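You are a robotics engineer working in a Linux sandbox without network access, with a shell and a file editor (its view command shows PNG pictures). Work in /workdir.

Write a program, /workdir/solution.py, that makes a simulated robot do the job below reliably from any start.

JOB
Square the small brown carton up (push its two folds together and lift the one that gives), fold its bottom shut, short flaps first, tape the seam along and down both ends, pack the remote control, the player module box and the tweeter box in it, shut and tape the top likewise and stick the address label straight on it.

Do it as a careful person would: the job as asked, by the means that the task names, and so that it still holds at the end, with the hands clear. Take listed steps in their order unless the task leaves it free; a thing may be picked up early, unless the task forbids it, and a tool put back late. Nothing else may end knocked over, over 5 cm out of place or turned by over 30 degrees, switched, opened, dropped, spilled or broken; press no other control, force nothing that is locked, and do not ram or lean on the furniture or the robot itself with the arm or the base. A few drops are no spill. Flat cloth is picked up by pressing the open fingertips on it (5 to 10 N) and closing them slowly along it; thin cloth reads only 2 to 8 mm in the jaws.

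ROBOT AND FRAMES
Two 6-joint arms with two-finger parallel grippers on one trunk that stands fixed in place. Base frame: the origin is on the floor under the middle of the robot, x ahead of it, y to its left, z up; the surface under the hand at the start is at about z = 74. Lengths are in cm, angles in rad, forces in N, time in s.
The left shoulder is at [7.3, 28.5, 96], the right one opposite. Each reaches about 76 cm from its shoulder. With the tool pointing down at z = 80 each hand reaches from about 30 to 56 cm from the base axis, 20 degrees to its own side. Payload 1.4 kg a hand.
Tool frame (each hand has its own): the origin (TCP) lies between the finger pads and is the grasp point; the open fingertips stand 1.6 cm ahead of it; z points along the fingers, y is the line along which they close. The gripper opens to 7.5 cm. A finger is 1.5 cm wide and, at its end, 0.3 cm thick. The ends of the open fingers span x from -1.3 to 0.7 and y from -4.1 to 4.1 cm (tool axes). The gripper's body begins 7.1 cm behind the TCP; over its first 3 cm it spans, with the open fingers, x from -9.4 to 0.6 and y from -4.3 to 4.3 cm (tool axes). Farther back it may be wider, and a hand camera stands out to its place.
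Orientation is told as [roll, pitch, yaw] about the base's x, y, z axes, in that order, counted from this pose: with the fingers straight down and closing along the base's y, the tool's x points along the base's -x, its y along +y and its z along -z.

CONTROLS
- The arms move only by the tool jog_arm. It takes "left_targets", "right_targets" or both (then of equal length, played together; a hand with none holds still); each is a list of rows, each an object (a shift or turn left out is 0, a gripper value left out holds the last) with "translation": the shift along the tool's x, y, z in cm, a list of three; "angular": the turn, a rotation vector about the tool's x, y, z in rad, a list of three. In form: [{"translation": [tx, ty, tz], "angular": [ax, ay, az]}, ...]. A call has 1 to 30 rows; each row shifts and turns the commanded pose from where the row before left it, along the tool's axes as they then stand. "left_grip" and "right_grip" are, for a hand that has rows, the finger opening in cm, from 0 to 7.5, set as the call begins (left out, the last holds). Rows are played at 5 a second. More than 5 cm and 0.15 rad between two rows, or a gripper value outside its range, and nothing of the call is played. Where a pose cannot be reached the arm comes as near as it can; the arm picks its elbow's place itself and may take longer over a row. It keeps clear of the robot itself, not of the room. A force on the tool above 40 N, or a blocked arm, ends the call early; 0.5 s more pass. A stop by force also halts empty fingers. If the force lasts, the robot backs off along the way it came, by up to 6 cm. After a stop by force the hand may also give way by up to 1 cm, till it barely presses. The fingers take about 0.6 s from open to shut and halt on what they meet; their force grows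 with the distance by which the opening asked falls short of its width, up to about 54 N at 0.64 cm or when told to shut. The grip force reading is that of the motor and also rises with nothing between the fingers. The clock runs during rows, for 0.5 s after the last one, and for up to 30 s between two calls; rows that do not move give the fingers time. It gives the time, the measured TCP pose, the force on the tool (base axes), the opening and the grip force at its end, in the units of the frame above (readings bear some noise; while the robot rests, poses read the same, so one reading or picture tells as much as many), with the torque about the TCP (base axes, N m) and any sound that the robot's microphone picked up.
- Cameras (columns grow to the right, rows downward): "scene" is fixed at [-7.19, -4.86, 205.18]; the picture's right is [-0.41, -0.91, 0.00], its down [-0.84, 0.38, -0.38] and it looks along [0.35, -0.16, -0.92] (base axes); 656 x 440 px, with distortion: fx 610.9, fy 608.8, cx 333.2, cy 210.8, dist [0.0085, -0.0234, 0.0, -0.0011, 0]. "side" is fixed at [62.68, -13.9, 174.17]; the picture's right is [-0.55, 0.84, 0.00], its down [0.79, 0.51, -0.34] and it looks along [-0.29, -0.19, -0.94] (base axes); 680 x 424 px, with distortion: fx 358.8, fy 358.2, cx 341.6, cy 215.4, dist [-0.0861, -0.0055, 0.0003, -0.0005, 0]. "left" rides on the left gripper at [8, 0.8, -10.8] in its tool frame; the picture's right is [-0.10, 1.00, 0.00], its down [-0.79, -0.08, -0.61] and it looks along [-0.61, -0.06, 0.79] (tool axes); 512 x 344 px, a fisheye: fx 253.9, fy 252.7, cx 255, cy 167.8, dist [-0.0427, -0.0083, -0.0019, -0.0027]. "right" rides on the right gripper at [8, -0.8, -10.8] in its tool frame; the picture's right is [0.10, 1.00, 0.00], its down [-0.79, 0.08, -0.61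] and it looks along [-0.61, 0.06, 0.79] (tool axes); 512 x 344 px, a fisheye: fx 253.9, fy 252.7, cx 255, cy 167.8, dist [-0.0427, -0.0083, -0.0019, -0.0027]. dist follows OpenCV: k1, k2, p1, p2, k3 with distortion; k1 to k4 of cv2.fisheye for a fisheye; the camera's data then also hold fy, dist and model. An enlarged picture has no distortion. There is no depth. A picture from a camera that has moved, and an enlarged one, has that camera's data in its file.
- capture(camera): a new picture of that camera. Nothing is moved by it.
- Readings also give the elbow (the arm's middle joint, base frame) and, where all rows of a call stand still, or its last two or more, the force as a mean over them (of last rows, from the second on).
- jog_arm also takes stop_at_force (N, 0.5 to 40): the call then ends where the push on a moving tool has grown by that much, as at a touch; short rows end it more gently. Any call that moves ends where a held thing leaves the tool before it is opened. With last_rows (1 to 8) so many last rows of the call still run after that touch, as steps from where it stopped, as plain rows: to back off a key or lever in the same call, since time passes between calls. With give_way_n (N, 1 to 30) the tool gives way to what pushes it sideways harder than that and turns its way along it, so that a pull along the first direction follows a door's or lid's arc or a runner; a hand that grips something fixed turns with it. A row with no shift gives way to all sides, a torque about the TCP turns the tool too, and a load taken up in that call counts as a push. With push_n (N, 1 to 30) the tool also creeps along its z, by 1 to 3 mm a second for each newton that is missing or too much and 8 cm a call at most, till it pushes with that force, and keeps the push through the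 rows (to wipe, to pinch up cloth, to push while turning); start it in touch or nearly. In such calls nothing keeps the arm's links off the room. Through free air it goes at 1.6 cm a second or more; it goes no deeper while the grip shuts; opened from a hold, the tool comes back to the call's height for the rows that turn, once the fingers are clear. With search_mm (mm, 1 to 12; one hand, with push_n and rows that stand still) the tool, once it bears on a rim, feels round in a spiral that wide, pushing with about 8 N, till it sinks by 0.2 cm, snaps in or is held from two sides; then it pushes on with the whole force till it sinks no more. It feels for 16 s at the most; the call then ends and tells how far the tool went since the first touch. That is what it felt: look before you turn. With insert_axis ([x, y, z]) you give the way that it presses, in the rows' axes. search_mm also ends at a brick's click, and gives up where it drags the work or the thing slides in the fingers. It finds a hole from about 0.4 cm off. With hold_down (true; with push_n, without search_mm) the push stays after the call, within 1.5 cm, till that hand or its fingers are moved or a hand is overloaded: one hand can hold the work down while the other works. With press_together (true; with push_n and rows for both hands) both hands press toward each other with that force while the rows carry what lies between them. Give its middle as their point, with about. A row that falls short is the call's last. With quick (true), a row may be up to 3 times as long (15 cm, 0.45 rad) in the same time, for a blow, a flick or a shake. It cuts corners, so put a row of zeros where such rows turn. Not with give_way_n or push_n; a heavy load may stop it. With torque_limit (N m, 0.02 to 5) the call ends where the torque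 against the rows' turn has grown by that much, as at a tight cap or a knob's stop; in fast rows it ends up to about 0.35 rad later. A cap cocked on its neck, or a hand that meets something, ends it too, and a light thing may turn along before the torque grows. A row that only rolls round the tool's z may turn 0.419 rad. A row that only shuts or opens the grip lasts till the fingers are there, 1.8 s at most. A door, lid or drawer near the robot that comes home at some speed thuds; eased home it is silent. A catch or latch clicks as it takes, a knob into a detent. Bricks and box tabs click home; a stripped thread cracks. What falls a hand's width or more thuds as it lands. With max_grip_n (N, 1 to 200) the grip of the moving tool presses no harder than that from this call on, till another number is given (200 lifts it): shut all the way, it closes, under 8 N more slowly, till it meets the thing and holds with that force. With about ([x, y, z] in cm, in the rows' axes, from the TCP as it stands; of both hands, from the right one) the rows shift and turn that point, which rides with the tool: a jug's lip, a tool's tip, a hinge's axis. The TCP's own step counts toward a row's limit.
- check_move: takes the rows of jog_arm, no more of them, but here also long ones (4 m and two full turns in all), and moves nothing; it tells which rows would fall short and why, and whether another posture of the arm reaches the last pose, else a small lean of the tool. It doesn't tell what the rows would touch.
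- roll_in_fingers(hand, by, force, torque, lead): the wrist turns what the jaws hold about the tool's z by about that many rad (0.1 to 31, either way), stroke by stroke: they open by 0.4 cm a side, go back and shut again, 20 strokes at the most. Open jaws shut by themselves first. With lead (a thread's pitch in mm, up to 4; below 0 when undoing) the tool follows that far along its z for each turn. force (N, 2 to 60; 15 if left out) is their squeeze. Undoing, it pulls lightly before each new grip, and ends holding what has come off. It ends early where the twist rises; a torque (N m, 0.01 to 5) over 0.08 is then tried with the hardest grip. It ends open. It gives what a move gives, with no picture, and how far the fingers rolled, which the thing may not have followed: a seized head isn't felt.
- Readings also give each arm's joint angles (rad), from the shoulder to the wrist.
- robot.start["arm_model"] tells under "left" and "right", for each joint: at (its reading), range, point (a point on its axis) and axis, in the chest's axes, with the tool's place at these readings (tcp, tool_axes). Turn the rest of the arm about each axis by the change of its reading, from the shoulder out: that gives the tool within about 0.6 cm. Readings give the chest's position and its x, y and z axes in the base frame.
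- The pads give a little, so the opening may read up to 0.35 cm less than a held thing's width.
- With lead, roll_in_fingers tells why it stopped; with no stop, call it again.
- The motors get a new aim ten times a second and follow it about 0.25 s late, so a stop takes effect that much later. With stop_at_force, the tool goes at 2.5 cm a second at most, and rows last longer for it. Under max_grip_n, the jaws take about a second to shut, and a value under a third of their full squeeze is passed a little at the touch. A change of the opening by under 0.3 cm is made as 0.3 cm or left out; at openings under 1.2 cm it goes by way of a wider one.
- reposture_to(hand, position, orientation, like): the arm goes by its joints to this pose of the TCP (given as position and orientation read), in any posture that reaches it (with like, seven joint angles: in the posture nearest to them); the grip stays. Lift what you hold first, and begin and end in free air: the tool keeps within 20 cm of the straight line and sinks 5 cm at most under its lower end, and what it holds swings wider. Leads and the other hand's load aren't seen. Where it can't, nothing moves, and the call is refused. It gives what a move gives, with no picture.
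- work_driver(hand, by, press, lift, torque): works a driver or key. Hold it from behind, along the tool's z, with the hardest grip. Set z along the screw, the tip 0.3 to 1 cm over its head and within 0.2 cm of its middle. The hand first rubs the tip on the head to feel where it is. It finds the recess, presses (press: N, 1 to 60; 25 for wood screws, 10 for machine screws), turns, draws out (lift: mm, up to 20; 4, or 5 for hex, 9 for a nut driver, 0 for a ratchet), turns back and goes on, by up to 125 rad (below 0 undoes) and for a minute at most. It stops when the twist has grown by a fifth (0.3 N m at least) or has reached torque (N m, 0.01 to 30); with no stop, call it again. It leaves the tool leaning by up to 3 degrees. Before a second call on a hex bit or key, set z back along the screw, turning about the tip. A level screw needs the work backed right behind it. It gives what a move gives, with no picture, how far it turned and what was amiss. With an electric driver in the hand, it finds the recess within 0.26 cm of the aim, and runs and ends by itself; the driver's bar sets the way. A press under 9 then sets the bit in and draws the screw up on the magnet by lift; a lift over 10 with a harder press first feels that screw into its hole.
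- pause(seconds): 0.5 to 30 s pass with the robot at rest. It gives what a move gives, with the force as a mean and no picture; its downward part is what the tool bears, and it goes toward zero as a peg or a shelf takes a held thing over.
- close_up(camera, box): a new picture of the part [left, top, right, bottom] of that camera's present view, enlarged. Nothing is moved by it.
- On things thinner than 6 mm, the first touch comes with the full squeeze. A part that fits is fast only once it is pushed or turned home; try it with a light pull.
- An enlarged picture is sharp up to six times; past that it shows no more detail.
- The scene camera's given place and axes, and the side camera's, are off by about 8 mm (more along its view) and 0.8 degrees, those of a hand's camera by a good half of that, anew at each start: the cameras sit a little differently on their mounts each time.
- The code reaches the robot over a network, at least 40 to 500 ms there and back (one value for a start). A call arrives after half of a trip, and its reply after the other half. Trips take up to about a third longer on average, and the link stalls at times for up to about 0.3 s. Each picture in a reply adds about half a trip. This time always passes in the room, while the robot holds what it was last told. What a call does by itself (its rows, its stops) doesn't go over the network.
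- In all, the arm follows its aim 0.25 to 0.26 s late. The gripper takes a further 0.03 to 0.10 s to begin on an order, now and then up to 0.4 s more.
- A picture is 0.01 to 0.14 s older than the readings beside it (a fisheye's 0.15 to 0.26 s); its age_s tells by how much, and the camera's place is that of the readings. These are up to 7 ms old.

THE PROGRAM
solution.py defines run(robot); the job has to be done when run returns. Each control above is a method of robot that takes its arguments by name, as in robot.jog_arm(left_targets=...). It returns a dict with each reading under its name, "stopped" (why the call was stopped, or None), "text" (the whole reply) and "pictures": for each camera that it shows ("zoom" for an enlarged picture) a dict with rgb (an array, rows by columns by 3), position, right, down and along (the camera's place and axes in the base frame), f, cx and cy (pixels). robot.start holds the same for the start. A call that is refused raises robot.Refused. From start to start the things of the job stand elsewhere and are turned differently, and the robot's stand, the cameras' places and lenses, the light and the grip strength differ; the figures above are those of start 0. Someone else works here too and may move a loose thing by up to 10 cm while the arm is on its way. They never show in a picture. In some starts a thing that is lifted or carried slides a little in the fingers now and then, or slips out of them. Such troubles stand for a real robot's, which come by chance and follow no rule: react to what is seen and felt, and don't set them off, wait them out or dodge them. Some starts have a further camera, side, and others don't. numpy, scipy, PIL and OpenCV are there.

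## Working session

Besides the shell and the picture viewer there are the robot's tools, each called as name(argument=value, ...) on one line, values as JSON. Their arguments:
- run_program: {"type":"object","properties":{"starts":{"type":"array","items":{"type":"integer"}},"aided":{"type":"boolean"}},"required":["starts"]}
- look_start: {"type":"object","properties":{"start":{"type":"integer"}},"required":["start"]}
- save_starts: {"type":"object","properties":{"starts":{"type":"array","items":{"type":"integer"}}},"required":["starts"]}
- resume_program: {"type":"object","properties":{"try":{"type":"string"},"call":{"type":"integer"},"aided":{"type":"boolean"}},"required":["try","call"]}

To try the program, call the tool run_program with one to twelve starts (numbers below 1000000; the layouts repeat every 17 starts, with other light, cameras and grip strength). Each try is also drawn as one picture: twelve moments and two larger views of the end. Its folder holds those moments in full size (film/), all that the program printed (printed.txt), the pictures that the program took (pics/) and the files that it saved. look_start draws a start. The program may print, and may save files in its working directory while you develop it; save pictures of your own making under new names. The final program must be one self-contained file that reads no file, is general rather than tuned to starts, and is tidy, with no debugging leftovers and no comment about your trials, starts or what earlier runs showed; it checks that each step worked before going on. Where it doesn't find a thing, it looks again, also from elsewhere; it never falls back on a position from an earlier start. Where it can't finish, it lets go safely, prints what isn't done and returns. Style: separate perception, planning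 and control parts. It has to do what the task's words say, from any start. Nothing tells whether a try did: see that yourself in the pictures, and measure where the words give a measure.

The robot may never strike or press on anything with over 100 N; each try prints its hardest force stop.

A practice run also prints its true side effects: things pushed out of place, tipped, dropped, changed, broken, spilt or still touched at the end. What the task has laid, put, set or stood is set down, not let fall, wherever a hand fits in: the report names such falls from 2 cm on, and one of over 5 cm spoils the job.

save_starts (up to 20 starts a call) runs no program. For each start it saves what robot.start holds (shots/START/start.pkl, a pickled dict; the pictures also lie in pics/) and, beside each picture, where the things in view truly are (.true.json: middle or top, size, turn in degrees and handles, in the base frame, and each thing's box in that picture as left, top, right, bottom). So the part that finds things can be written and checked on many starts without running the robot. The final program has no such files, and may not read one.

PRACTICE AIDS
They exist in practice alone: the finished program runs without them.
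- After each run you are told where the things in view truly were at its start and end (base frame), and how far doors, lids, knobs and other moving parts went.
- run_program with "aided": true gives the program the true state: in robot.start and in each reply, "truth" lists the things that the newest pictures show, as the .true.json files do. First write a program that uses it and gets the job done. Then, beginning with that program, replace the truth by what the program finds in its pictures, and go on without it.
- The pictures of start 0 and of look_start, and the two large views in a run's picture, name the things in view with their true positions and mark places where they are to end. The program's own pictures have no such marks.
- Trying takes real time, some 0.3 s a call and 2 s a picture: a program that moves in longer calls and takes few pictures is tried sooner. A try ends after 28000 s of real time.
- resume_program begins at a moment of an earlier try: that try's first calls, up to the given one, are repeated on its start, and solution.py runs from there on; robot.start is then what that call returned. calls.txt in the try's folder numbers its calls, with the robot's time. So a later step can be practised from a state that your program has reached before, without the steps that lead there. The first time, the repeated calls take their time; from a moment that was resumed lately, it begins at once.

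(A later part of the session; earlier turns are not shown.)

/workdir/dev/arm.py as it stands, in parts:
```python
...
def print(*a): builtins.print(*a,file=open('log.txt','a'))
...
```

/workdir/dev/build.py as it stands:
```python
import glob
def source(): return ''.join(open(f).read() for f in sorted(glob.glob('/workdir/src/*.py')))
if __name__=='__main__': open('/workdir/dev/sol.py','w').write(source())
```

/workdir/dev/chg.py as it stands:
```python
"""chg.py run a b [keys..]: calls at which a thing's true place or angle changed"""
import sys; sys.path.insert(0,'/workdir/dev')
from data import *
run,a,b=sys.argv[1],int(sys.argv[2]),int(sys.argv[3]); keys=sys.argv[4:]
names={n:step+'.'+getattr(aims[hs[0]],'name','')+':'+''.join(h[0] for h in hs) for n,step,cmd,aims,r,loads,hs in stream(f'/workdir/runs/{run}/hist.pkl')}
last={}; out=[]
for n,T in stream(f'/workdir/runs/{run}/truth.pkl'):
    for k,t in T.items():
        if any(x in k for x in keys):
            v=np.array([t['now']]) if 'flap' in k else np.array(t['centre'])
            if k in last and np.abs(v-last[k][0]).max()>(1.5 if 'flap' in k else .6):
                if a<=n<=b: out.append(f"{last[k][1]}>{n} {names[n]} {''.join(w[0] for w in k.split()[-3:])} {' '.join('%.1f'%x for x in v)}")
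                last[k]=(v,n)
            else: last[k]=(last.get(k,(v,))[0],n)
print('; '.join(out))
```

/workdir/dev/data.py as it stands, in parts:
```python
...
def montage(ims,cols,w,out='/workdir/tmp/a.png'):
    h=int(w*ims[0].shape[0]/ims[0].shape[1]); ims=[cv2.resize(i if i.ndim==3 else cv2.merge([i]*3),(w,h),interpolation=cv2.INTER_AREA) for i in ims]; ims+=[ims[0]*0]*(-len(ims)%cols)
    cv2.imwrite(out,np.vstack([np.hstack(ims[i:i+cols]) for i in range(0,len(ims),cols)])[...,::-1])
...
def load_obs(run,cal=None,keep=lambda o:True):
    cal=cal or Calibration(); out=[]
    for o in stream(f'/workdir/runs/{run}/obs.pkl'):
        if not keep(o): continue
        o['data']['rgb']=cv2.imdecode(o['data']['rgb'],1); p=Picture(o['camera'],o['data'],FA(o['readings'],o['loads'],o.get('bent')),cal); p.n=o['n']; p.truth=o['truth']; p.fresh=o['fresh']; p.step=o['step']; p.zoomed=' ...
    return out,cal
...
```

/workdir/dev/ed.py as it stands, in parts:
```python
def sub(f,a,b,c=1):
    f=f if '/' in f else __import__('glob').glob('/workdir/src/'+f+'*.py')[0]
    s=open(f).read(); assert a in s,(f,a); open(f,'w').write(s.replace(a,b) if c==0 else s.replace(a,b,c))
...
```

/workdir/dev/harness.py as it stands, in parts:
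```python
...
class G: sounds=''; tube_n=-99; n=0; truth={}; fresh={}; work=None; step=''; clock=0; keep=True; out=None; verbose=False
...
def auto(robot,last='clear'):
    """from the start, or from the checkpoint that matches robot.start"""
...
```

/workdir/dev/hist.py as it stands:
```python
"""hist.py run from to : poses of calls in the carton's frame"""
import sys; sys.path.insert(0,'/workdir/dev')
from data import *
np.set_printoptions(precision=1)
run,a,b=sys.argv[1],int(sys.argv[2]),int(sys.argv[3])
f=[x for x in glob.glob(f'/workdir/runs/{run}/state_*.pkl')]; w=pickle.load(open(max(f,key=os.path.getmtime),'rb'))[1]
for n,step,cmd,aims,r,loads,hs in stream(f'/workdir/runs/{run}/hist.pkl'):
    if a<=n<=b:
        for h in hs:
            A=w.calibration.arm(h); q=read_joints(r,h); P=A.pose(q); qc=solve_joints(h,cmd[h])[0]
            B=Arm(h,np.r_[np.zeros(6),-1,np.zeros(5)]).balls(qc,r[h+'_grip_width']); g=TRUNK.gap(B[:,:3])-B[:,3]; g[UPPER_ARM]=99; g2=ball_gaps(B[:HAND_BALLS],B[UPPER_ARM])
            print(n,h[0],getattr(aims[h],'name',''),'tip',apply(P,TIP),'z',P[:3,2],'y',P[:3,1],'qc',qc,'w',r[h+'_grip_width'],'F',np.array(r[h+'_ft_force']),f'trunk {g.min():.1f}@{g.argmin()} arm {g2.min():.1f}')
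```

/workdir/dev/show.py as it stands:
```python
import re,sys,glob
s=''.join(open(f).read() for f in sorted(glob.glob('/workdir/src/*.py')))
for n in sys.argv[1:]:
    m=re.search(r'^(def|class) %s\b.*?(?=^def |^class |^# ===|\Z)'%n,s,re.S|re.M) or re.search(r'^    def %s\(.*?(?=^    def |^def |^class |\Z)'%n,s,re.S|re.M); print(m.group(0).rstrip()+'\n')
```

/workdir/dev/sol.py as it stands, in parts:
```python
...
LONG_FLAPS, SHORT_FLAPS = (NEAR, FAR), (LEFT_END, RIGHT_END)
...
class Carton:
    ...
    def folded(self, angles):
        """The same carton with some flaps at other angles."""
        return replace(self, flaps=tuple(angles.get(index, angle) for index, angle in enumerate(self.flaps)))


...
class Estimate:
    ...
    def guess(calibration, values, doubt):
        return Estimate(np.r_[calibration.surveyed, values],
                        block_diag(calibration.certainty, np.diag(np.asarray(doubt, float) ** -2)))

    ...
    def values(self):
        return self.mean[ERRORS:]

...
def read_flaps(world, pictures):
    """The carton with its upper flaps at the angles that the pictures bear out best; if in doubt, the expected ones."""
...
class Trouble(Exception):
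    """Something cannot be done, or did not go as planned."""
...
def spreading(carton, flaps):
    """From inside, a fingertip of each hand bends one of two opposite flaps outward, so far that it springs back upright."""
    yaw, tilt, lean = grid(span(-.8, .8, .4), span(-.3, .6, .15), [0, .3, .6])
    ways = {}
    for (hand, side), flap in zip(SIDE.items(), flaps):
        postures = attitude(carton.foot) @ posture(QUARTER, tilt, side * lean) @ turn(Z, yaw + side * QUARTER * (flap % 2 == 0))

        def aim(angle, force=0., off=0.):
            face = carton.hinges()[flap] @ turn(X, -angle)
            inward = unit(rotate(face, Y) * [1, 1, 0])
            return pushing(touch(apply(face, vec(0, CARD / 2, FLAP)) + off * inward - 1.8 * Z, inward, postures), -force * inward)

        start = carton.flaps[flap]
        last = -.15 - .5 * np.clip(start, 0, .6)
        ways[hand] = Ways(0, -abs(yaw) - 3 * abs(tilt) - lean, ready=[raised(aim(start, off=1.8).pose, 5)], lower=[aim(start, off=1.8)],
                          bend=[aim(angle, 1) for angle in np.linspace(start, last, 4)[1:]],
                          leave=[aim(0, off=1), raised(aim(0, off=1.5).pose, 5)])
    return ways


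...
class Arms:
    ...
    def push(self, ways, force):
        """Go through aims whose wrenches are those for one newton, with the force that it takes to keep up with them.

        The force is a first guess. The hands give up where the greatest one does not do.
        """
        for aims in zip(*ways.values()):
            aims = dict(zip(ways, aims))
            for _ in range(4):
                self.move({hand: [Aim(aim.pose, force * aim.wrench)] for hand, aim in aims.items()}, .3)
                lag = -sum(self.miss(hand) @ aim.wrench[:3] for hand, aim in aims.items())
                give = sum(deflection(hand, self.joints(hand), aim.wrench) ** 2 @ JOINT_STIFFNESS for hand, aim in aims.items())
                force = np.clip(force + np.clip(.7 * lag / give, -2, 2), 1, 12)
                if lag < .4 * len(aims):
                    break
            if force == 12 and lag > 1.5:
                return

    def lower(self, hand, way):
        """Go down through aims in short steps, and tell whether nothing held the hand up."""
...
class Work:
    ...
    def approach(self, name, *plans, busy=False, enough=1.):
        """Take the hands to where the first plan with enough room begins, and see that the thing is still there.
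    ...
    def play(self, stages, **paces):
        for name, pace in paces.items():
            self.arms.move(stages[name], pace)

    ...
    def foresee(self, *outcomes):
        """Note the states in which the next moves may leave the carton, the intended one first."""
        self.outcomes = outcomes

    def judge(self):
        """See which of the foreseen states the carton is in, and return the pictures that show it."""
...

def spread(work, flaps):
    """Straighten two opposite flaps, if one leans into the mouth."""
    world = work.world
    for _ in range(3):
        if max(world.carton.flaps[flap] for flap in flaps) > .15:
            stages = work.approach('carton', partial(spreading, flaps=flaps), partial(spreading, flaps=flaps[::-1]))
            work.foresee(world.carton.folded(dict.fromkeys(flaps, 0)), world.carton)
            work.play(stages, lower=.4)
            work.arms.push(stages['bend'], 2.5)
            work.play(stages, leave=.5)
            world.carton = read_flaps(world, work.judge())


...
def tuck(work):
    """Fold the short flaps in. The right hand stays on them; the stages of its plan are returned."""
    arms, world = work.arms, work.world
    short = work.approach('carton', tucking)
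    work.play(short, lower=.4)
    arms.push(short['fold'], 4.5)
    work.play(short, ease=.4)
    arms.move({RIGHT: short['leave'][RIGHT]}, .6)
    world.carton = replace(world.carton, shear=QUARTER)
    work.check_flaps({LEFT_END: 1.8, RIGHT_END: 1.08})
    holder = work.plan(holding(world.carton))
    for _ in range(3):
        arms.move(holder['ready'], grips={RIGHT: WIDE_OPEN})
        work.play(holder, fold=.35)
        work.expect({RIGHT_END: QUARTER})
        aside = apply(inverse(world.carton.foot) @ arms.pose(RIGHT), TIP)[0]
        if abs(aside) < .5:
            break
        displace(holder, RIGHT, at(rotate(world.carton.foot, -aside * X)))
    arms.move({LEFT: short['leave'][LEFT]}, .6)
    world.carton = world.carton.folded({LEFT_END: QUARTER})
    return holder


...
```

```bash
cd /workdir && cat dev/ed.py && cat > tmp/e1.py <<'E'
import sys; sys.path.insert(0,'/workdir/dev')
from ed import *
sub('e_control','''        The force is a first guess. The hands give up where the greatest one does not do.
        """
        for aims in zip(*ways.values()):
''','''        The force is a first guess. The hands give up where the greatest one does not do. Returns how many aims they got through.
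        """
        for count, aims in enumerate(zip(*ways.values())):
''')
sub('e_control','''            if force == 12 and lag > 1.5:
                return
''','''            if force == 12 and lag > 1.5:
                return count
        return count + 1
''')
sub('g3_carton','''def spread(work, flaps):
    """Straighten two opposite flaps, if one leans into the mouth."""
    world = work.world
    for _ in range(3):
        if max(world.carton.flaps[flap] for flap in flaps) > .15:
            stages = work.approach('carton', partial(spreading, flaps=flaps), partial(spreading, flaps=flaps[::-1]))
            work.foresee(world.carton.folded(dict.fromkeys(flaps, 0)), world.carton)
            work.play(stages, lower=.4)
            work.arms.push(stages['bend'], 2.5)
            work.play(stages, leave=.5)
            world.carton = read_flaps(world, work.judge())
''','''def bend_out(work, flaps):
    world = work.world
    stages = work.approach('carton', partial(spreading, flaps=flaps), partial(spreading, flaps=flaps[::-1]))
    work.foresee(world.carton.folded(dict.fromkeys(flaps, 0)), world.carton)
    work.play(stages, lower=.4)
    work.arms.push(stages['bend'], 2.5)
    work.play(stages, leave=.5)
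    world.carton = read_flaps(world, work.judge())


def spread(work, flaps):
    """Straighten two opposite flaps, if one leans into the mouth."""
    for _ in range(3):
        if max(work.world.carton.flaps[flap] for flap in flaps) > .15:
            bend_out(work, flaps)
''')
sub('g4_tape','''    arms.push(short['fold'], 4.5)
    work.play(short, ease=.4)
''','''    if arms.push(short['fold'], 4.5) < 2:
        work.play(short, ready=.5)
        bend_out(work, LONG_FLAPS)
        raise Trouble('the short flaps jam on the edges of a long one')
    work.play(short, ease=.4)
''')
sub('d2_plans','last = -.15 - .5 * np.clip(start, 0, .6)','last = -.28 - .4 * np.clip(start, 0, .6)')
E
python3 tmp/e1.py && python3 dev/build.py && python3 tmp/unused.py; cat > solution.py <<'E'
import sys; sys.path.insert(0,'/workdir/dev')
from harness import *
G.abort=False; G.patience=4; G.tight=.3; G.show=('flaps',)
def run(robot): auto(robot,'seal3')
E
sed -n 710,716p runs/084_start330/calls.txt
```

```text
def sub(f,a,b,c=1):
    f=f if '/' in f else __import__('glob').glob('/workdir/src/'+f+'*.py')[0]
    s=open(f).read(); assert a in s,(f,a); open(f,'w').write(s.replace(a,b) if c==0 else s.replace(a,b,c))
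def cut(f,a,b,new):
    """replace from a up to (not including) b"""
    f=f if '/' in f else __import__('glob').glob('/workdir/src/'+f+'*.py')[0]
    s=open(f).read(); i=s.index(a); j=s.index(b,i+1) if b else len(s); open(f,'w').write(s[:i]+new+s[j:])
unused ['_', 'run']
dups []
attrs []
match ['score']
undefined set()
long lines [201, 244, 444, 445, 479, 532, 540, 542, 545, 591, 602, 636, 737, 741, 742, 749, 757, 776, 824, 838, 844, 848, 860, 863, 934, 940, 957, 959, 987, 992, 1048, 1052, 1071, 1078, 1080, 1084, 1099, 1132, 1166, 1173, 1177, 1211, 1216, 1218, 1223, 1237, 1265, 1322, 1327, 1369, 1370, 1371, 1421, 1423, 1488, 1519, 1527, 1541, 1548, 1588, 1589, 1593, 1598, 1602, 1606, 1612, 1622, 1624, 1641, 1642, 1647, 1685, 1689, 1694, 1698, 1712, 1714, 1730, 1752, 1758, 1760, 1772, 1789, 1792, 1826, 1839, 1841, 1870, 1885, 1887, 1888, 1893, 1894, 1899, 1921, 1922, 1944, 1980, 1981, 1991, 2021, 2105, 2108, 2109, 2138, 2150, 2160, 2170, 2201, 2223, 2336, 2343, 2395, 2443, 2444, 2452, 2460, 2472, 2517, 2543, 2547, 2581, 2592, 2595, 2607, 2610, 2627, 2629, 2688, 2703, 2759, 2821, 2828, 2839, 2887, 2890, 3015, 3024, 3025, 3153, 3198, 3298]
885         trials = centre + 1.2 * np.random.default_rng(0).normal(size=(1500, len(ways))) @ ways
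886         changes = np.vstack([changes, trials[np.argsort(-merit(trials, blur, len(slopes) // 200 + 1))[:10]]])
951         trial = Calibration(errors)
952         tool = trial.arm(hand).pose(picture.joints[hand])
953         return picture.project(apply(picture.pose @ inverse(trial.camera_pose(picture)) @ tool, fingers))
1142     trials = list(states)
1149             trials += [replace(state.placed(guess), yaw=yaw) for yaw in headings]
1150     return best(map(from_afar, trials))
1202         trials = np.r_[carton.flaps[flap], angles]
1203         scores = [evidence(carton.folded({flap: angle}).boxes()) for angle in trials] - 2 * (trials != trials[0])
1204         carton = carton.folded({flap: trials[np.argmax(scores - np.minimum(30 * abs(trials - trials[0]), 12))]})
2041 def footprint(calibration, ways, numbers):
2833     set_aside(work, hindrance, footprint(work.calibration, ways, numbers) + work_zone(work.spot))
3385             print(f'Stopped because {trouble}. Not done: ' + '; '.join(what for what, _ in STEPS[number:]) + '.')
710 965.5 s capture
711 965.8 s capture
712 966.0 s close_up
713 966.3 s close_up
714 967.0 s capture
715 967.3 s capture
716 967.8 s capture
```

```bash
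cd /workdir && cut -c1-150 runs/084_start347/log.txt | awk '$1>=90 && $1<=175 || $1>=770'; python3 dev/chg.py 084_start347 820 900 "right wall" "leaflet" "feeder" | cut -c1-2500
```

```text
92 displace [1.9 -0.1 0] 0.00
92 displace [1.2 -0.6 0] 0.00
98 == square t=189 cpu=64
128 tight square carto lift -0.99 r:self:lift8@0
141 judge 0.32 0.71 [0 0 0]
142 TEXT right: row 14 (row 14: meets the robot's body; short by 2.1 cm and 0.035 rad)
142 TROUBLE a hand does not reach its aim go_to:2549 travel:2606 follow:2364 _play:2442 _jog:2468 _give_up:2476
144 TEXT right: row 1 (row 1: meets the robot's body; short by 1.5 cm and 0.052 rad)
145 TEXT right: row 1 (row 1: meets the robot's body; short by 0.4 cm and 0.0 rad)
146 TEXT right: row 1 (row 1: meets the robot's body; short by 1.2 cm and 0.052 rad)
147 TEXT right: row 1 (row 1: meets the robot's body; short by 0.4 cm and 0.017 rad)
148 TEXT right: row 1 (row 1: meets the robot's body; short by 1.2 cm and 0.052 rad)
149 TEXT right: row 2 (row 2: meets the robot's body; short by 1.3 cm and 0.052 rad)
151 TEXT left: row 8 (row 8: joint 4 at its end (1 is at the shoulder); short by 1.9 cm and 0.052 rad)
155 see tweet r moved3 [-0.2 -0 1.7]
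160 fit leriscsi 0.49 [-0.5 -1 0.7] sh2
170 displace [-0.4 -1.1 0] 0.00
170 displace [0.9 -1.2 0] 0.00
781 == seal3 t=1369 cpu=242
873 fit leriscsi 0.27 [0 0 0] sh90 [40 85 4 85]
873 fit * leriscsi 0.27 [0 0 0] sh90 [39 85 5 85]
887 TROUBLE the hands have no room at the carton seal:3229 shut:3105 approach:2524
899 see tape [-0.4 -1.1 -0.2]
899 tight seal3 carto slide -1.18 pair/swept
963 held tape [-0.1 -0] 1.00 [1.2 -0.2 -0.2]
966 lineup -1.22 true -1.25
981 held tape [-0.1 -0.1] -1.00 [-0.5 -0.7 0.3]
993 done r.sr.rr.rrr.s [36 -22.1 5] y83 r-90
993 == about2 t=1720 cpu=293
1033 == seal4 t=1795 cpu=302
1051 see tape [0.4 -0.8 0.8]
1059 see tape [0.4 -0.7 1.2]
1088 held tape [0 -0.2] -1.00 [1.3 -0 -0.4]
1091 lineup -1.21 true -1.19
1106 held tape [-0 0.1] 0.00 [-0.8 -0.6 0.3]
1118 done r.sr.rr.rr.rs [36 -22.2 5] y-93 r-90
1118 == label t=1946 cpu=315
1125 see label moved5 [-0.3 -0.1 0.9]
1125 TROUBLE the hands have no room at the label stick_label:3318 take_label:3277 approach:2524
1136 tight label label reach -0.95 l:obst:peel3@16
1176 == clear t=2050 cpu=326
1183 == end t=2053 cpu=326
833>834 seal3.:lr Crw 36.1 -10.8 79.0; 849>854 seal3.:lr Crw 43.1 -13.7 79.0; 854>859 seal3.:lr Crw 50.1 -18.9 79.0; 859>864 seal3.:lr Crw 47.3 -23.2 79.8; 864>874 seal3.:lr Crw 46.8 -23.0 79.0; 874>879 seal3.ready:lr Crw 48.1 -24.0 80.8; 879>880 seal3.touch:lr Crw 48.9 -24.1 79.0; 879>881 seal3.:lr cl 52.0 -47.2 87.3
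```

```bash
cd /workdir && python3 dev/hist.py 084_start347 828 874 | cut -c1-200; python3 dev/chg.py 084_start347 800 880 "top flap" | cut -c1-2500; python3 dev/show.py creasing creasing_far closing_far
```

```text
831 r touch tip [ 45.8 -13.9  89. ] z [-0.   0.6 -0.8] y [0.6 0.6 0.5] qc [ 0.1  0.7  1.5  0.9 -0.7  0.8] w 0.0 F [12.4  1.1 -1. ] trunk 16.0@41 arm 17.7
832 l  tip [ 32.6 -14.2  86.3] z [-0.4 -0.9 -0.2] y [ 0.5 -0.1 -0.9] qc [-0.7  0.9  1.7 -0.4  1.2 -0.6] w 0.29 F [-8.5  3.9  2. ] trunk 11.2@30 arm 17.9
832 r  tip [ 44.9 -13.8  89.1] z [-0.   0.6 -0.8] y [0.6 0.6 0.5] qc [ 0.1  0.6  1.6  0.9 -0.7  0.7] w 0.0 F [7.5 0.  1. ] trunk 16.1@41 arm 17.2
833 l  tip [ 33.3 -14.2  86.1] z [-0.4 -0.9 -0.2] y [ 0.5 -0.  -0.9] qc [-0.6  0.9  1.7 -0.5  1.2 -0.6] w 0.29 F [-3.7  1.8  3.2] trunk 13.6@30 arm 18.1
833 r  tip [ 41.  -13.7  89.1] z [-0.2  0.6 -0.8] y [0.7 0.6 0.4] qc [ 0.1  0.5  1.7  1.  -0.7  0.7] w 0.0 F [-3.7  1.5  2.5] trunk 16.1@41 arm 15.6
834 l  tip [ 33.3 -14.2  86.1] z [-0.4 -0.9 -0.2] y [ 0.5 -0.  -0.9] qc [-0.6  0.9  1.7 -0.5  1.1 -0.6] w 0.29 F [-4.3  0.7  3.3] trunk 14.2@30 arm 18.1
834 r  tip [ 40.2 -13.6  89.3] z [-0.2  0.6 -0.8] y [0.7 0.6 0.4] qc [ 0.1  0.5  1.7  1.  -0.7  0.7] w 0.0 F [ 0.8 -1.9  6.1] trunk 16.1@41 arm 15.1
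835 l  tip [ 33.2 -14.3  86. ] z [-0.4 -0.9 -0.2] y [ 0.5 -0.  -0.9] qc [-0.7  0.9  1.7 -0.5  1.1 -0.6] w 0.29 F [-2.9  0.8  4.5] trunk 13.2@30 arm 18.0
835 r  tip [ 40.  -13.6  89.2] z [-0.1  0.6 -0.8] y [0.6 0.6 0.4] qc [ 0.1  0.5  1.8  0.9 -0.6  0.7] w 0.0 F [ 7.8 -2.3 10.2] trunk 16.1@41 arm 15.5
836 l  tip [ 33.3 -14.2  86. ] z [-0.4 -0.9 -0.2] y [ 0.5 -0.  -0.9] qc [-0.7  0.9  1.7 -0.4  1.1 -0.6] w 0.29 F [-9.6  3.7  6.5] trunk 12.7@30 arm 18.0
836 r  tip [ 39.9 -13.5  89.2] z [-0.1  0.6 -0.8] y [0.7 0.6 0.4] qc [ 0.1  0.5  1.9  0.9 -0.6  0.8] w 0.0 F [ 9.8 -4.   9.8] trunk 16.1@41 arm 15.6
837 l  tip [ 33.3 -14.2  86. ] z [-0.4 -0.9 -0.2] y [ 0.5 -0.  -0.9] qc [-0.6  0.9  1.7 -0.4  1.1 -0.6] w 0.29 F [-6.3  1.8  5.8] trunk 13.0@30 arm 18.0
837 r  tip [ 39.9 -13.5  89.1] z [-0.1  0.6 -0.8] y [0.7 0.6 0.4] qc [ 0.1  0.5  1.9  0.9 -0.6  0.7] w 0.0 F [ 5.6 -3.  10.3] trunk 16.1@41 arm 15.3
838 l  tip [ 33.3 -14.2  85.9] z [-0.4 -0.9 -0.2] y [ 0.5 -0.  -0.9] qc [-0.6  0.9  1.7 -0.4  1.1 -0.6] w 0.29 F [-7.   1.4  6.3] trunk 13.2@30 arm 18.0
838 r  tip [ 39.7 -13.6  89. ] z [-0.1  0.7 -0.7] y [0.7 0.6 0.4] qc [ 0.1  0.5  1.9  0.9 -0.6  0.7] w 0.0 F [11.6 -2.2  9.8] trunk 16.0@41 arm 15.1
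839 l  tip [ 33.3 -14.2  85.9] z [-0.4 -0.9 -0.2] y [ 0.5 -0.  -0.9] qc [-0.6  0.9  1.7 -0.4  1.1 -0.6] w 0.3 F [-6.6  0.2  7.7] trunk 13.4@30 arm 18.0
839 r  tip [ 39.5 -13.5  88.8] z [-0.1  0.7 -0.7] y [0.6 0.6 0.5] qc [ 0.1  0.5  1.9  0.9 -0.6  0.7] w 0.0 F [11.  -3.9 16.2] trunk 16.0@41 arm 14.9
840 l  tip [ 33.4 -14.   85.7] z [-0.4 -0.9 -0.2] y [ 0.5 -0.  -0.9] qc [-0.7  0.9  1.7 -0.4  1.1 -0.5] w 0.34 F [-9.8  0.1  9.4] trunk 12.4@30 arm 17.9
840 r  tip [ 37.7 -13.4  88.3] z [-0.2  0.7 -0.7] y [0.7 0.6 0.4] qc [ 0.1  0.5  2.   0.8 -0.6  0.7] w 0.0 F [ 4.9  1.1 15.5] trunk 16.0@41 arm 15.0
841 l  tip [ 33.4 -14.   85.7] z [-0.4 -0.9 -0.2] y [ 0.5 -0.  -0.9] qc [-0.6  0.9  1.7 -0.4  1.  -0.5] w 0.34 F [-7.5  1.1 10.4] trunk 12.7@30 arm 17.9
841 r  tip [ 37.6 -13.4  88.3] z [-0.2  0.7 -0.7] y [0.7 0.6 0.4] qc [ 0.1  0.5  2.   0.9 -0.5  0.7] w 0.0 F [ 8.9 -1.4 15.1] trunk 14.9@1 arm 14.5
842 l  tip [ 33.4 -14.   85.7] z [-0.4 -0.9 -0.2] y [ 0.5 -0.  -0.9] qc [-0.6  0.9  1.7 -0.4  1.  -0.5] w 0.34 F [-6.6  1.6  9.6] trunk 12.7@30 arm 17.9
842 r  tip [ 37.6 -13.4  88.3] z [-0.2  0.7 -0.7] y [0.7 0.6 0.4] qc [ 0.1  0.5  2.   0.9 -0.5  0.7] w 0.0 F [ 7.7 -0.8 16.9] trunk 14.8@1 arm 14.5
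843 l  tip [ 33.2 -14.1  85.6] z [-0.4 -0.9 -0.2] y [ 0.5  0.  -0.9] qc [-0.6  0.9  1.7 -0.4  1.  -0.5] w 0.34 F [-10.8   3.   12.7] trunk 12.7@30 arm 17.9
843 r  tip [ 37.5 -13.4  88. ] z [-0.1  0.7 -0.7] y [0.7 0.6 0.4] qc [ 0.1  0.5  2.   0.9 -0.5  0.7] w 0.0 F [ 5.3 -3.5 20.9] trunk 14.8@1 arm 14.5
844 l  tip [ 33.2 -14.1  85.6] z [-0.4 -0.9 -0.2] y [ 0.5  0.  -0.9] qc [-0.7  0.9  1.7 -0.4  1.1 -0.5] w 0.34 F [-4.9  1.7 11.7] trunk 11.2@30 arm 17.8
844 r  tip [ 37.5 -13.4  88. ] z [-0.1  0.7 -0.7] y [0.7 0.6 0.4] qc [ 0.1  0.5  2.   0.7 -0.5  0.7] w 0.0 F [ 4.8 -2.3 21.5] trunk 14.3@30 arm 15.4
845 l  tip [ 33.2 -14.1  85.6] z [-0.4 -0.9 -0.2] y [ 0.5  0.  -0.9] qc [-0.7  0.9  1.7 -0.4  1.1 -0.5] w 0.34 F [-5.7  0.8 10.8] trunk 11.2@30 arm 17.8
845 r  tip [ 37.5 -13.4  88. ] z [-0.1  0.7 -0.7] y [0.7 0.6 0.4] qc [ 0.1  0.5  2.   0.7 -0.5  0.7] w 0.0 F [ 4.1 -2.4 21.1] trunk 14.3@30 arm 15.4
846 l  tip [ 33.2 -14.1  85.6] z [-0.4 -0.9 -0.2] y [ 0.5  0.  -0.9] qc [-0.7  0.9  1.7 -0.4  1.1 -0.5] w 0.34 F [-6.1  1.1 10.7] trunk 11.2@30 arm 17.8
846 r  tip [ 37.5 -13.4  88. ] z [-0.1  0.7 -0.7] y [0.7 0.6 0.4] qc [ 0.1  0.5  2.   0.7 -0.5  0.7] w 0.0 F [ 4.9 -2.6 22.2] trunk 14.3@30 arm 15.4
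847 l back tip [ 31.  -14.1  88. ] z [-0.3 -0.9 -0.3] y [ 0.8 -0.1 -0.5] qc [-0.7  0.9  1.7 -0.4  1.1 -0.5] w 0.29 F [ 6.3 -3.3 -0.3] trunk 11.2@30 arm 17.8
847 r leave tip [ 41.  -13.8  90.2] z [-0.1  0.6 -0.8] y [0.7 0.6 0.4] qc [ 0.1  0.5  2.   0.7 -0.5  0.7] w 0.0 F [-3.8 -0.4  1.9] trunk 14.3@30 arm 15.4
848 l back tip [ 31.  -14.2  88. ] z [-0.3 -0.9 -0.3] y [ 0.8 -0.1 -0.5] qc [-0.8  0.6  1.9 -0.4  1.  -0.1] w 2.5 F [ 1.9 -0.6 -1. ] trunk 11.1@30 arm 16.6
849 l leave tip [32.5 -9.5 89.4] z [-0.3 -0.9 -0.3] y [ 0.8 -0.1 -0.6] qc [-0.8  0.6  1.9 -0.4  1.  -0.1] w 2.5 F [ 1.8 -2.7 -1.7] trunk 11.1@30 arm 16.6
854 l  tip [ 26.8 -20.1  89.1] z [ 0.3 -0.4 -0.8] y [ 0.2  0.9 -0.4] qc [-0.6  0.5  1.9 -0.2  1.1  0. ] w 0.0 F [-1.5  2.2 -0.3] trunk 12.7@30 arm 16.3
854 r  tip [ 44.5 -22.1  89.8] z [-0.   0.5 -0.9] y [0.2 0.8 0.5] qc [ 0.1  0.5  1.7  0.9 -0.7  0.8] w 0.0 F [-4.   1.5  0.6] trunk 16.2@41 arm 16.7
859 l  tip [ 31.6 -19.2  88.7] z [ 0.3 -0.6 -0.8] y [ 0.6  0.7 -0.3] qc [-1.2  0.6  1.4  0.6 -0.1 -1.1] w 0.0 F [-6.2  7.  -0.9] trunk 7.6@30 arm 20.1
859 r  tip [ 47.4 -27.   90. ] z [ 0.3  0.4 -0.9] y [0.4 0.8 0.5] qc [-0.   0.5  1.5  1.  -0.5  0.2] w 0.0 F [6.9 0.8 2.7] trunk 16.2@41 arm 14.9
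864 l  tip [ 37.2 -19.4  89. ] z [ 0.1 -0.8 -0.6] y [ 0.9  0.4 -0.3] qc [-1.1  0.6  1.5  0.3  0.1 -0.6] w 0.0 F [-4.8  5.4 -0.5] trunk 8.0@30 arm 19.4
864 r  tip [ 47.3 -32.8  90. ] z [ 0.4  0.2 -0.9] y [0.7 0.5 0.5] qc [-0.2  0.2  1.9  0.5 -0.4  0.5] w 0.0 F [-3.3  1.6  5. ] trunk 16.6@41 arm 16.9
869 l  tip [ 35.  -27.1  88.9] z [ 0.3 -0.7 -0.6] y [ 0.8  0.6 -0.3] qc [-0.9  0.7  1.4  0.2  0.4 -0.1] w 0.0 F [ 3.7 -6.6  0.7] trunk 13.8@30 arm 19.8
869 r  tip [ 47.5 -38.7  87.9] z [ 0.5  0.1 -0.9] y [0.2 1.  0.2] qc [-0.3  0.2  2.   0.4 -0.3  0.8] w 0.0 F [-5.6  0.9 -0.5] trunk 16.8@41 arm 16.1
874 l  tip [ 35.3 -18.6  86. ] z [ 0.1 -0.6 -0.8] y [ 0.6  0.7 -0.4] qc [-1.1  0.8  1.2  0.2  0.1 -0.4] w 0.0 F [ 6.7 -8.9  1.1] trunk 8.7@30 arm 21.3
874 r  tip [ 31.1 -32.2  95.4] z [ 0.1  0.2 -1. ] y [0.5 0.9 0.2] qc [-0.3  0.2  2.   0.3 -0.2  0. ] w 0.0 F [ 2.7 -2.   0.7] trunk 16.6@41 arm 16.2
799>800 seal3.:lr rtf 58.1; 799>800 seal3.:lr ltf 56.6; 800>801 seal3.:lr rtf 89.0; 800>801 seal3.:lr ltf 85.0; 801>802 seal3.:lr rtf 129.6; 801>802 seal3.:lr ltf 115.3; 802>803 seal3.ease:lr rtf 116.5; 802>803 seal3.ease:lr ltf 105.8; 803>804 seal3.leave:r ltf 60.4; 809>810 seal3.fold:r ltf 80.0; 809>810 seal3.fold:r btf -3.2; 810>815 seal3.leave:l rtf 80.4; 822>823 seal3.start:l rtf 86.2; 822>823 seal3.start:l ftf 43.4; 822>823 seal3.start:l ltf 85.9; 822>823 seal3.start:l btf -5.9; 823>824 seal3.leave:r btf -1.2; 824>825 seal3.finish:l ftf 58.9; 824>825 seal3.finish:l btf -6.0; 832>833 seal3.:lr btf 33.1; 833>834 seal3.:lr ltf 87.5; 835>836 seal3.:lr btf 34.7; 837>838 seal3.:lr ftf 60.5; 839>840 seal3.:lr rtf 87.8; 839>840 seal3.:lr btf 40.7; 842>843 seal3.:lr ftf 62.2; 844>845 seal3.:lr btf 42.3; 846>847 seal3.back:lr rtf 85.3; 846>847 seal3.back:lr ftf 33.7; 846>847 seal3.back:lr btf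 17.0; 846>847 seal3.back:lr ltf 84.2; 849>854 seal3.:lr btf 20.7; 864>869 seal3.:lr btf 15.5; 869>874 seal3.:lr btf 17.5; 874>879 seal3.ready:lr btf 15.7
def creasing(carton):
    """The left hand pinches the near flap's corner from the side and turns the flap in over the short ones.

    It bears down as if on the carton's middle, which keeps that from tipping. Then it mirrors the push on the far flap.
    """
    lean, flip = grid(span(1.2, 1.6, .1), [0, np.pi])

    def corner(angle, force=vec(), point=-6 * X, back=0.):
        flap = carton.hinges()[NEAR] @ turn(X, -max(angle, carton.flaps[NEAR]))
        pose = flap @ shift(-8.6, 0, 5.2) @ posture(0, lean) @ turn(Z, flip) @ shift(z=-back)
        return pushing(pose, rotate(carton.foot, force), apply(inverse(pose) @ carton.top, point))

    mirrored = shift(y=-WIDTH / 2) @ turn(X, -CREASING_ANGLES) @ at(CREASING_PLACE * [-1, 1, 1])
    return {LEFT: Ways(4.5, -lean, ready=[corner(-1, back=5.5)], reach=[corner(-1)],
                       start=[corner(.26, -2 * Z), corner(.52, -3 * Z), corner(.75, -4 * Z)], finish=[corner(CREASED, -4 * Z)],
                       brace=[corner(CREASED, rotate(push, Y), origin(push)) for push in mirrored],
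                       back=[corner(.8), corner(.58)], leave=[corner(.58, back=5)])}

def creasing_far(carton):
    """The right fingertips fold the far flap in, straight across from where the left hand holds the near one."""
    *angles, liking = far_postures(carton, CREASING_PLACE)

    def far(angle, force=0., off=0.):
        return on_flap(carton, FAR, max(angle, carton.flaps[FAR]), posture(*angles), CREASING_PLACE + off * Y, force)

    return {RIGHT: Ways(0, liking, carton.boxes().without(4 + FAR, 4 + LEFT_END, 4 + RIGHT_END), ready=[far(-1, off=2.5)], touch=[far(-1)],
                        fold=[far(angle, 1) for angle in CREASING_ANGLES], leave=[far(1), far(.75, off=2.5)])}

def closing_far(carton):
    """The right fingertips push the far flap flat, while the left ones push back low on the near flap."""
    start, resting = carton.flaps[FAR], carton.flaps[NEAR]
    backed = max(resting + .25, .8)
    steep = 6.5 * vec(0, np.cos(backed + .22), -np.sin(backed + .22))
    angles = np.linspace(min(start + .2, 1.3), QUARTER + .06, 6)
    place = vec(-.5, 0, 4.8)
    yaw, tilt, lean, liking = far_postures(carton, place)

    def far(angle, force=0., off=0.):
        return on_flap(carton, FAR, angle, posture(yaw, tilt, lean), place + off * Y, force)

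    def near(angle, force=0., off=0.):
        return on_flap(carton, NEAR, angle, posture(yaw - .7, tilt + .5, .3 - lean), vec(0, off, 3.7 if backed < 1 else 2.5), force)

    return {LEFT: Ways(0, -abs(lean - .7) - abs(tilt), carton.folded({NEAR: backed}).boxes(), slack=CLOSE_SLACK,
                       ready=[near(resting, off=3)], touch=[near(resting), pushing(near(backed).pose, rotate(carton.foot, steep))],
                       fold=[near(backed, np.cos(angle) / np.cos(min(backed, .9))) for angle in angles],
                       leave=[near(resting, off=3)] * 2),
            RIGHT: Ways(0, liking, carton.boxes().without(4 + FAR, 4 + LEFT_END, 4 + RIGHT_END),
                        ready=[far(start, off=2.5)], touch=[far(start), far(start, .75 * steep[1])],
                        fold=[far(angle, 1) for angle in angles],
                        leave=[far(QUARTER), raised(far(QUARTER).pose, 3) @ shift(z=-5)])}
```

```bash
cd /workdir && cat dev/data.py | head -40; ls dev tmp | tr '\n' ' '
```

```text
import sys,pickle,json,glob,time,os; sys.path.insert(0,'/workdir/dev'); sys.dont_write_bytecode=True
from sol import *
np.set_printoptions(precision=2,suppress=True,linewidth=200)
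D=np.radians
M=pickle.load(open('/workdir/tmp/M.pkl','rb'))
def tpose(t): return at(t['centre'])@turn(Z,D(t['yaw']))
def true_flat(n):
    t=M[n%17]['small brown carton inside']; p=apply(at(t['top'])@turn(Z,D(t['yaw'])),vec(7,4.2)); return Carton(p[0],p[1],D(t['yaw']),False,FLAT)
class FA:
    def __init__(s,r,loads=None,bent=None): s.readings=r; s.l=loads or {}; s.b=bent
    def bent(s,h): return s.b[h] if s.b else read_joints(s.readings,h)
    def opening(s,h): return s.readings[h+'_grip_width']
    def load_balls(s,h): return s.l.get(h)
def start_pics(n,cal=None):
    s=pickle.load(open(f'/workdir/shots/{n}/start.pkl','rb')); cal=cal or Calibration()
    return [Picture(c,d,FA(s),cal) for c,d in s['pictures'].items()]
def montage(ims,cols,w,out='/workdir/tmp/a.png'):
    h=int(w*ims[0].shape[0]/ims[0].shape[1]); ims=[cv2.resize(i if i.ndim==3 else cv2.merge([i]*3),(w,h),interpolation=cv2.INTER_AREA) for i in ims]; ims+=[ims[0]*0]*(-len(ims)%cols)
    cv2.imwrite(out,np.vstack([np.hstack(ims[i:i+cols]) for i in range(0,len(ims),cols)])[...,::-1])
def u8(a,lo,hi): return np.uint8(np.clip((np.nan_to_num(a,nan=lo)-lo)/(hi-lo),0,1)*255)
def stream(f):
    with open(f,'rb') as g:
        while True:
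            try: yield pickle.load(g)
            except EOFError: return
def load_obs(run,cal=None,keep=lambda o:True):
    cal=cal or Calibration(); out=[]
    for o in stream(f'/workdir/runs/{run}/obs.pkl'):
        if not keep(o): continue
        o['data']['rgb']=cv2.imdecode(o['data']['rgb'],1); p=Picture(o['camera'],o['data'],FA(o['readings'],o['loads'],o.get('bent')),cal); p.n=o['n']; p.truth=o['truth']; p.fresh=o['fresh']; p.step=o['step']; p.zoomed='dist' not in o['data'] and o['data']['f']>700; out.append(p)
    return out,cal
def draw(p,model,values,obst=Boxes(),k=2,crop=True):
    o=Outline(p,model,model.boxes(*values),obst); im=cv2.resize(p.rgb,None,fx=k,fy=k,interpolation=cv2.INTER_CUBIC)
    if len(o.pixels)<5: return im
    off,st=o.edges(7)
    for q,n,f,s,ou,w in zip(o.pixels,o.normals,off,st,o.outer,o.weights):
        sup=(s/w*np.exp(-f**2/8)).max(); cv2.circle(im,tuple(np.int32(((q+.5)*k-.5)*4)),5,(0,255,0 if ou else 255) if sup>.4 else (255,0,0 if ou else 255),-1,cv2.LINE_AA,2)
    if crop:
        lo,hi=o.pixels.min(0)*k,o.pixels.max(0)*k; c=(lo+hi)/2; r=max((hi-lo)[0]/2/1.3,(hi-lo)[1]/2)+15
        im=cv2.getRectSubPix(im,(int(2.6*r),int(2*r)),tuple(map(float,c)))
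dev: __pycache__ all.sh arm.py body.py build.py calall.py chg.py data.py dcal.py dry.py dry.sh ed.py ends.py evalfit.py fake.py fitset.py flapset.py geo.py harness.py hist.py last.sh logs.sh near.py obs.py op.py pics.sh pp.py probe.py probe2.py roller.py show.py showfit.py sol.py sum.sh tapes.py thing.py touch.py trace.py tube.py unwrap.py zooms.sh  tmp: M.pkl a.png all.txt all_a.txt all_b.txt b.png b300.py b31.py bm.py c1.py c2.py c3.py c4.py c5.py c57.py c6.py c7.py c8.py c9.py cal.py cal0.pkl cal1.py cal2.pkl cal2.py cal23.pkl cal33.pkl cal49.pkl cal7.pkl cg.py col.py crease.py d.py d1_graph.py d2.py defl.py dry e.py e1.py ev.py ev0.pkl ev1.pkl evs.py f1.py f2.py far.py far2.py far3.py fc.py ff.py fl.py fm.py fm2.py fm3.py fm4.py fv.py g1.py g2.py g3.py h.py h1.py h2.py h3.py hold.py kid.py lab.py lab2.py lab3.py lab4.py lay.py lay2.py lay3.py layouts.pkl lean.py lg.py maps.py mk_routes.py mk_surveys.py mont.py ms.py noroute.pkl o.txt o0.txt o1 o1.txt o2 o2.txt o5.txt obs.pkl p1.py p2.py p3.py p4.py p5.py p6.py poses.pkl pr.py pr2.py pr3.py probes.pkl prof.py pv.py reach.py rect.py rf.py rf0.pkl rf1.pkl rf2.py rf3.py rg.py rl.pkl rl.py routes.pkl rt.py s1.py s2.py s3.py s4.py s5.py s6.py s7.py sc.py sd.py sd_before.txt sol_auto.py sol_gunfake.py sol_v1.py sol_v2.py spots.pkl spots2.pkl spots_073_start24.pkl spots_073_start58.pkl spots_074_start58.pkl spots_077_start75.pkl spots_078_start75.pkl spots_078_start92.pkl spots_081_start211.pkl spots_083_start313.pkl sq.py sup.py t.py t1.py t2.py t3.py t4.py t5.py t6.py t7.py t8.py tc.py tc2.py tip.py tp.py turn.py unused.py v.py w2.py w3.py worlds.pkl wr.py ws.py ws2.py x.py 
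```

```bash
cd /workdir && cat > tmp/v347.py <<'E'
import sys; sys.path.insert(0,'/workdir/dev')
from data import *
P,cal=load_obs('084_start347',keep=lambda o:850<=o['n']<=868)
print([(p.n,p.camera) for p in P])
montage([p.rgb for p in P],4,400)
E
python3 tmp/v347.py
```

```text
[(850, 'left'), (851, 'right'), (852, 'scene'), (853, 'side'), (855, 'left'), (856, 'right'), (857, 'scene'), (858, 'side'), (860, 'left'), (861, 'right'), (862, 'scene'), (863, 'side'), (865, 'left'), (866, 'right'), (867, 'scene'), (868, 'side')]
```

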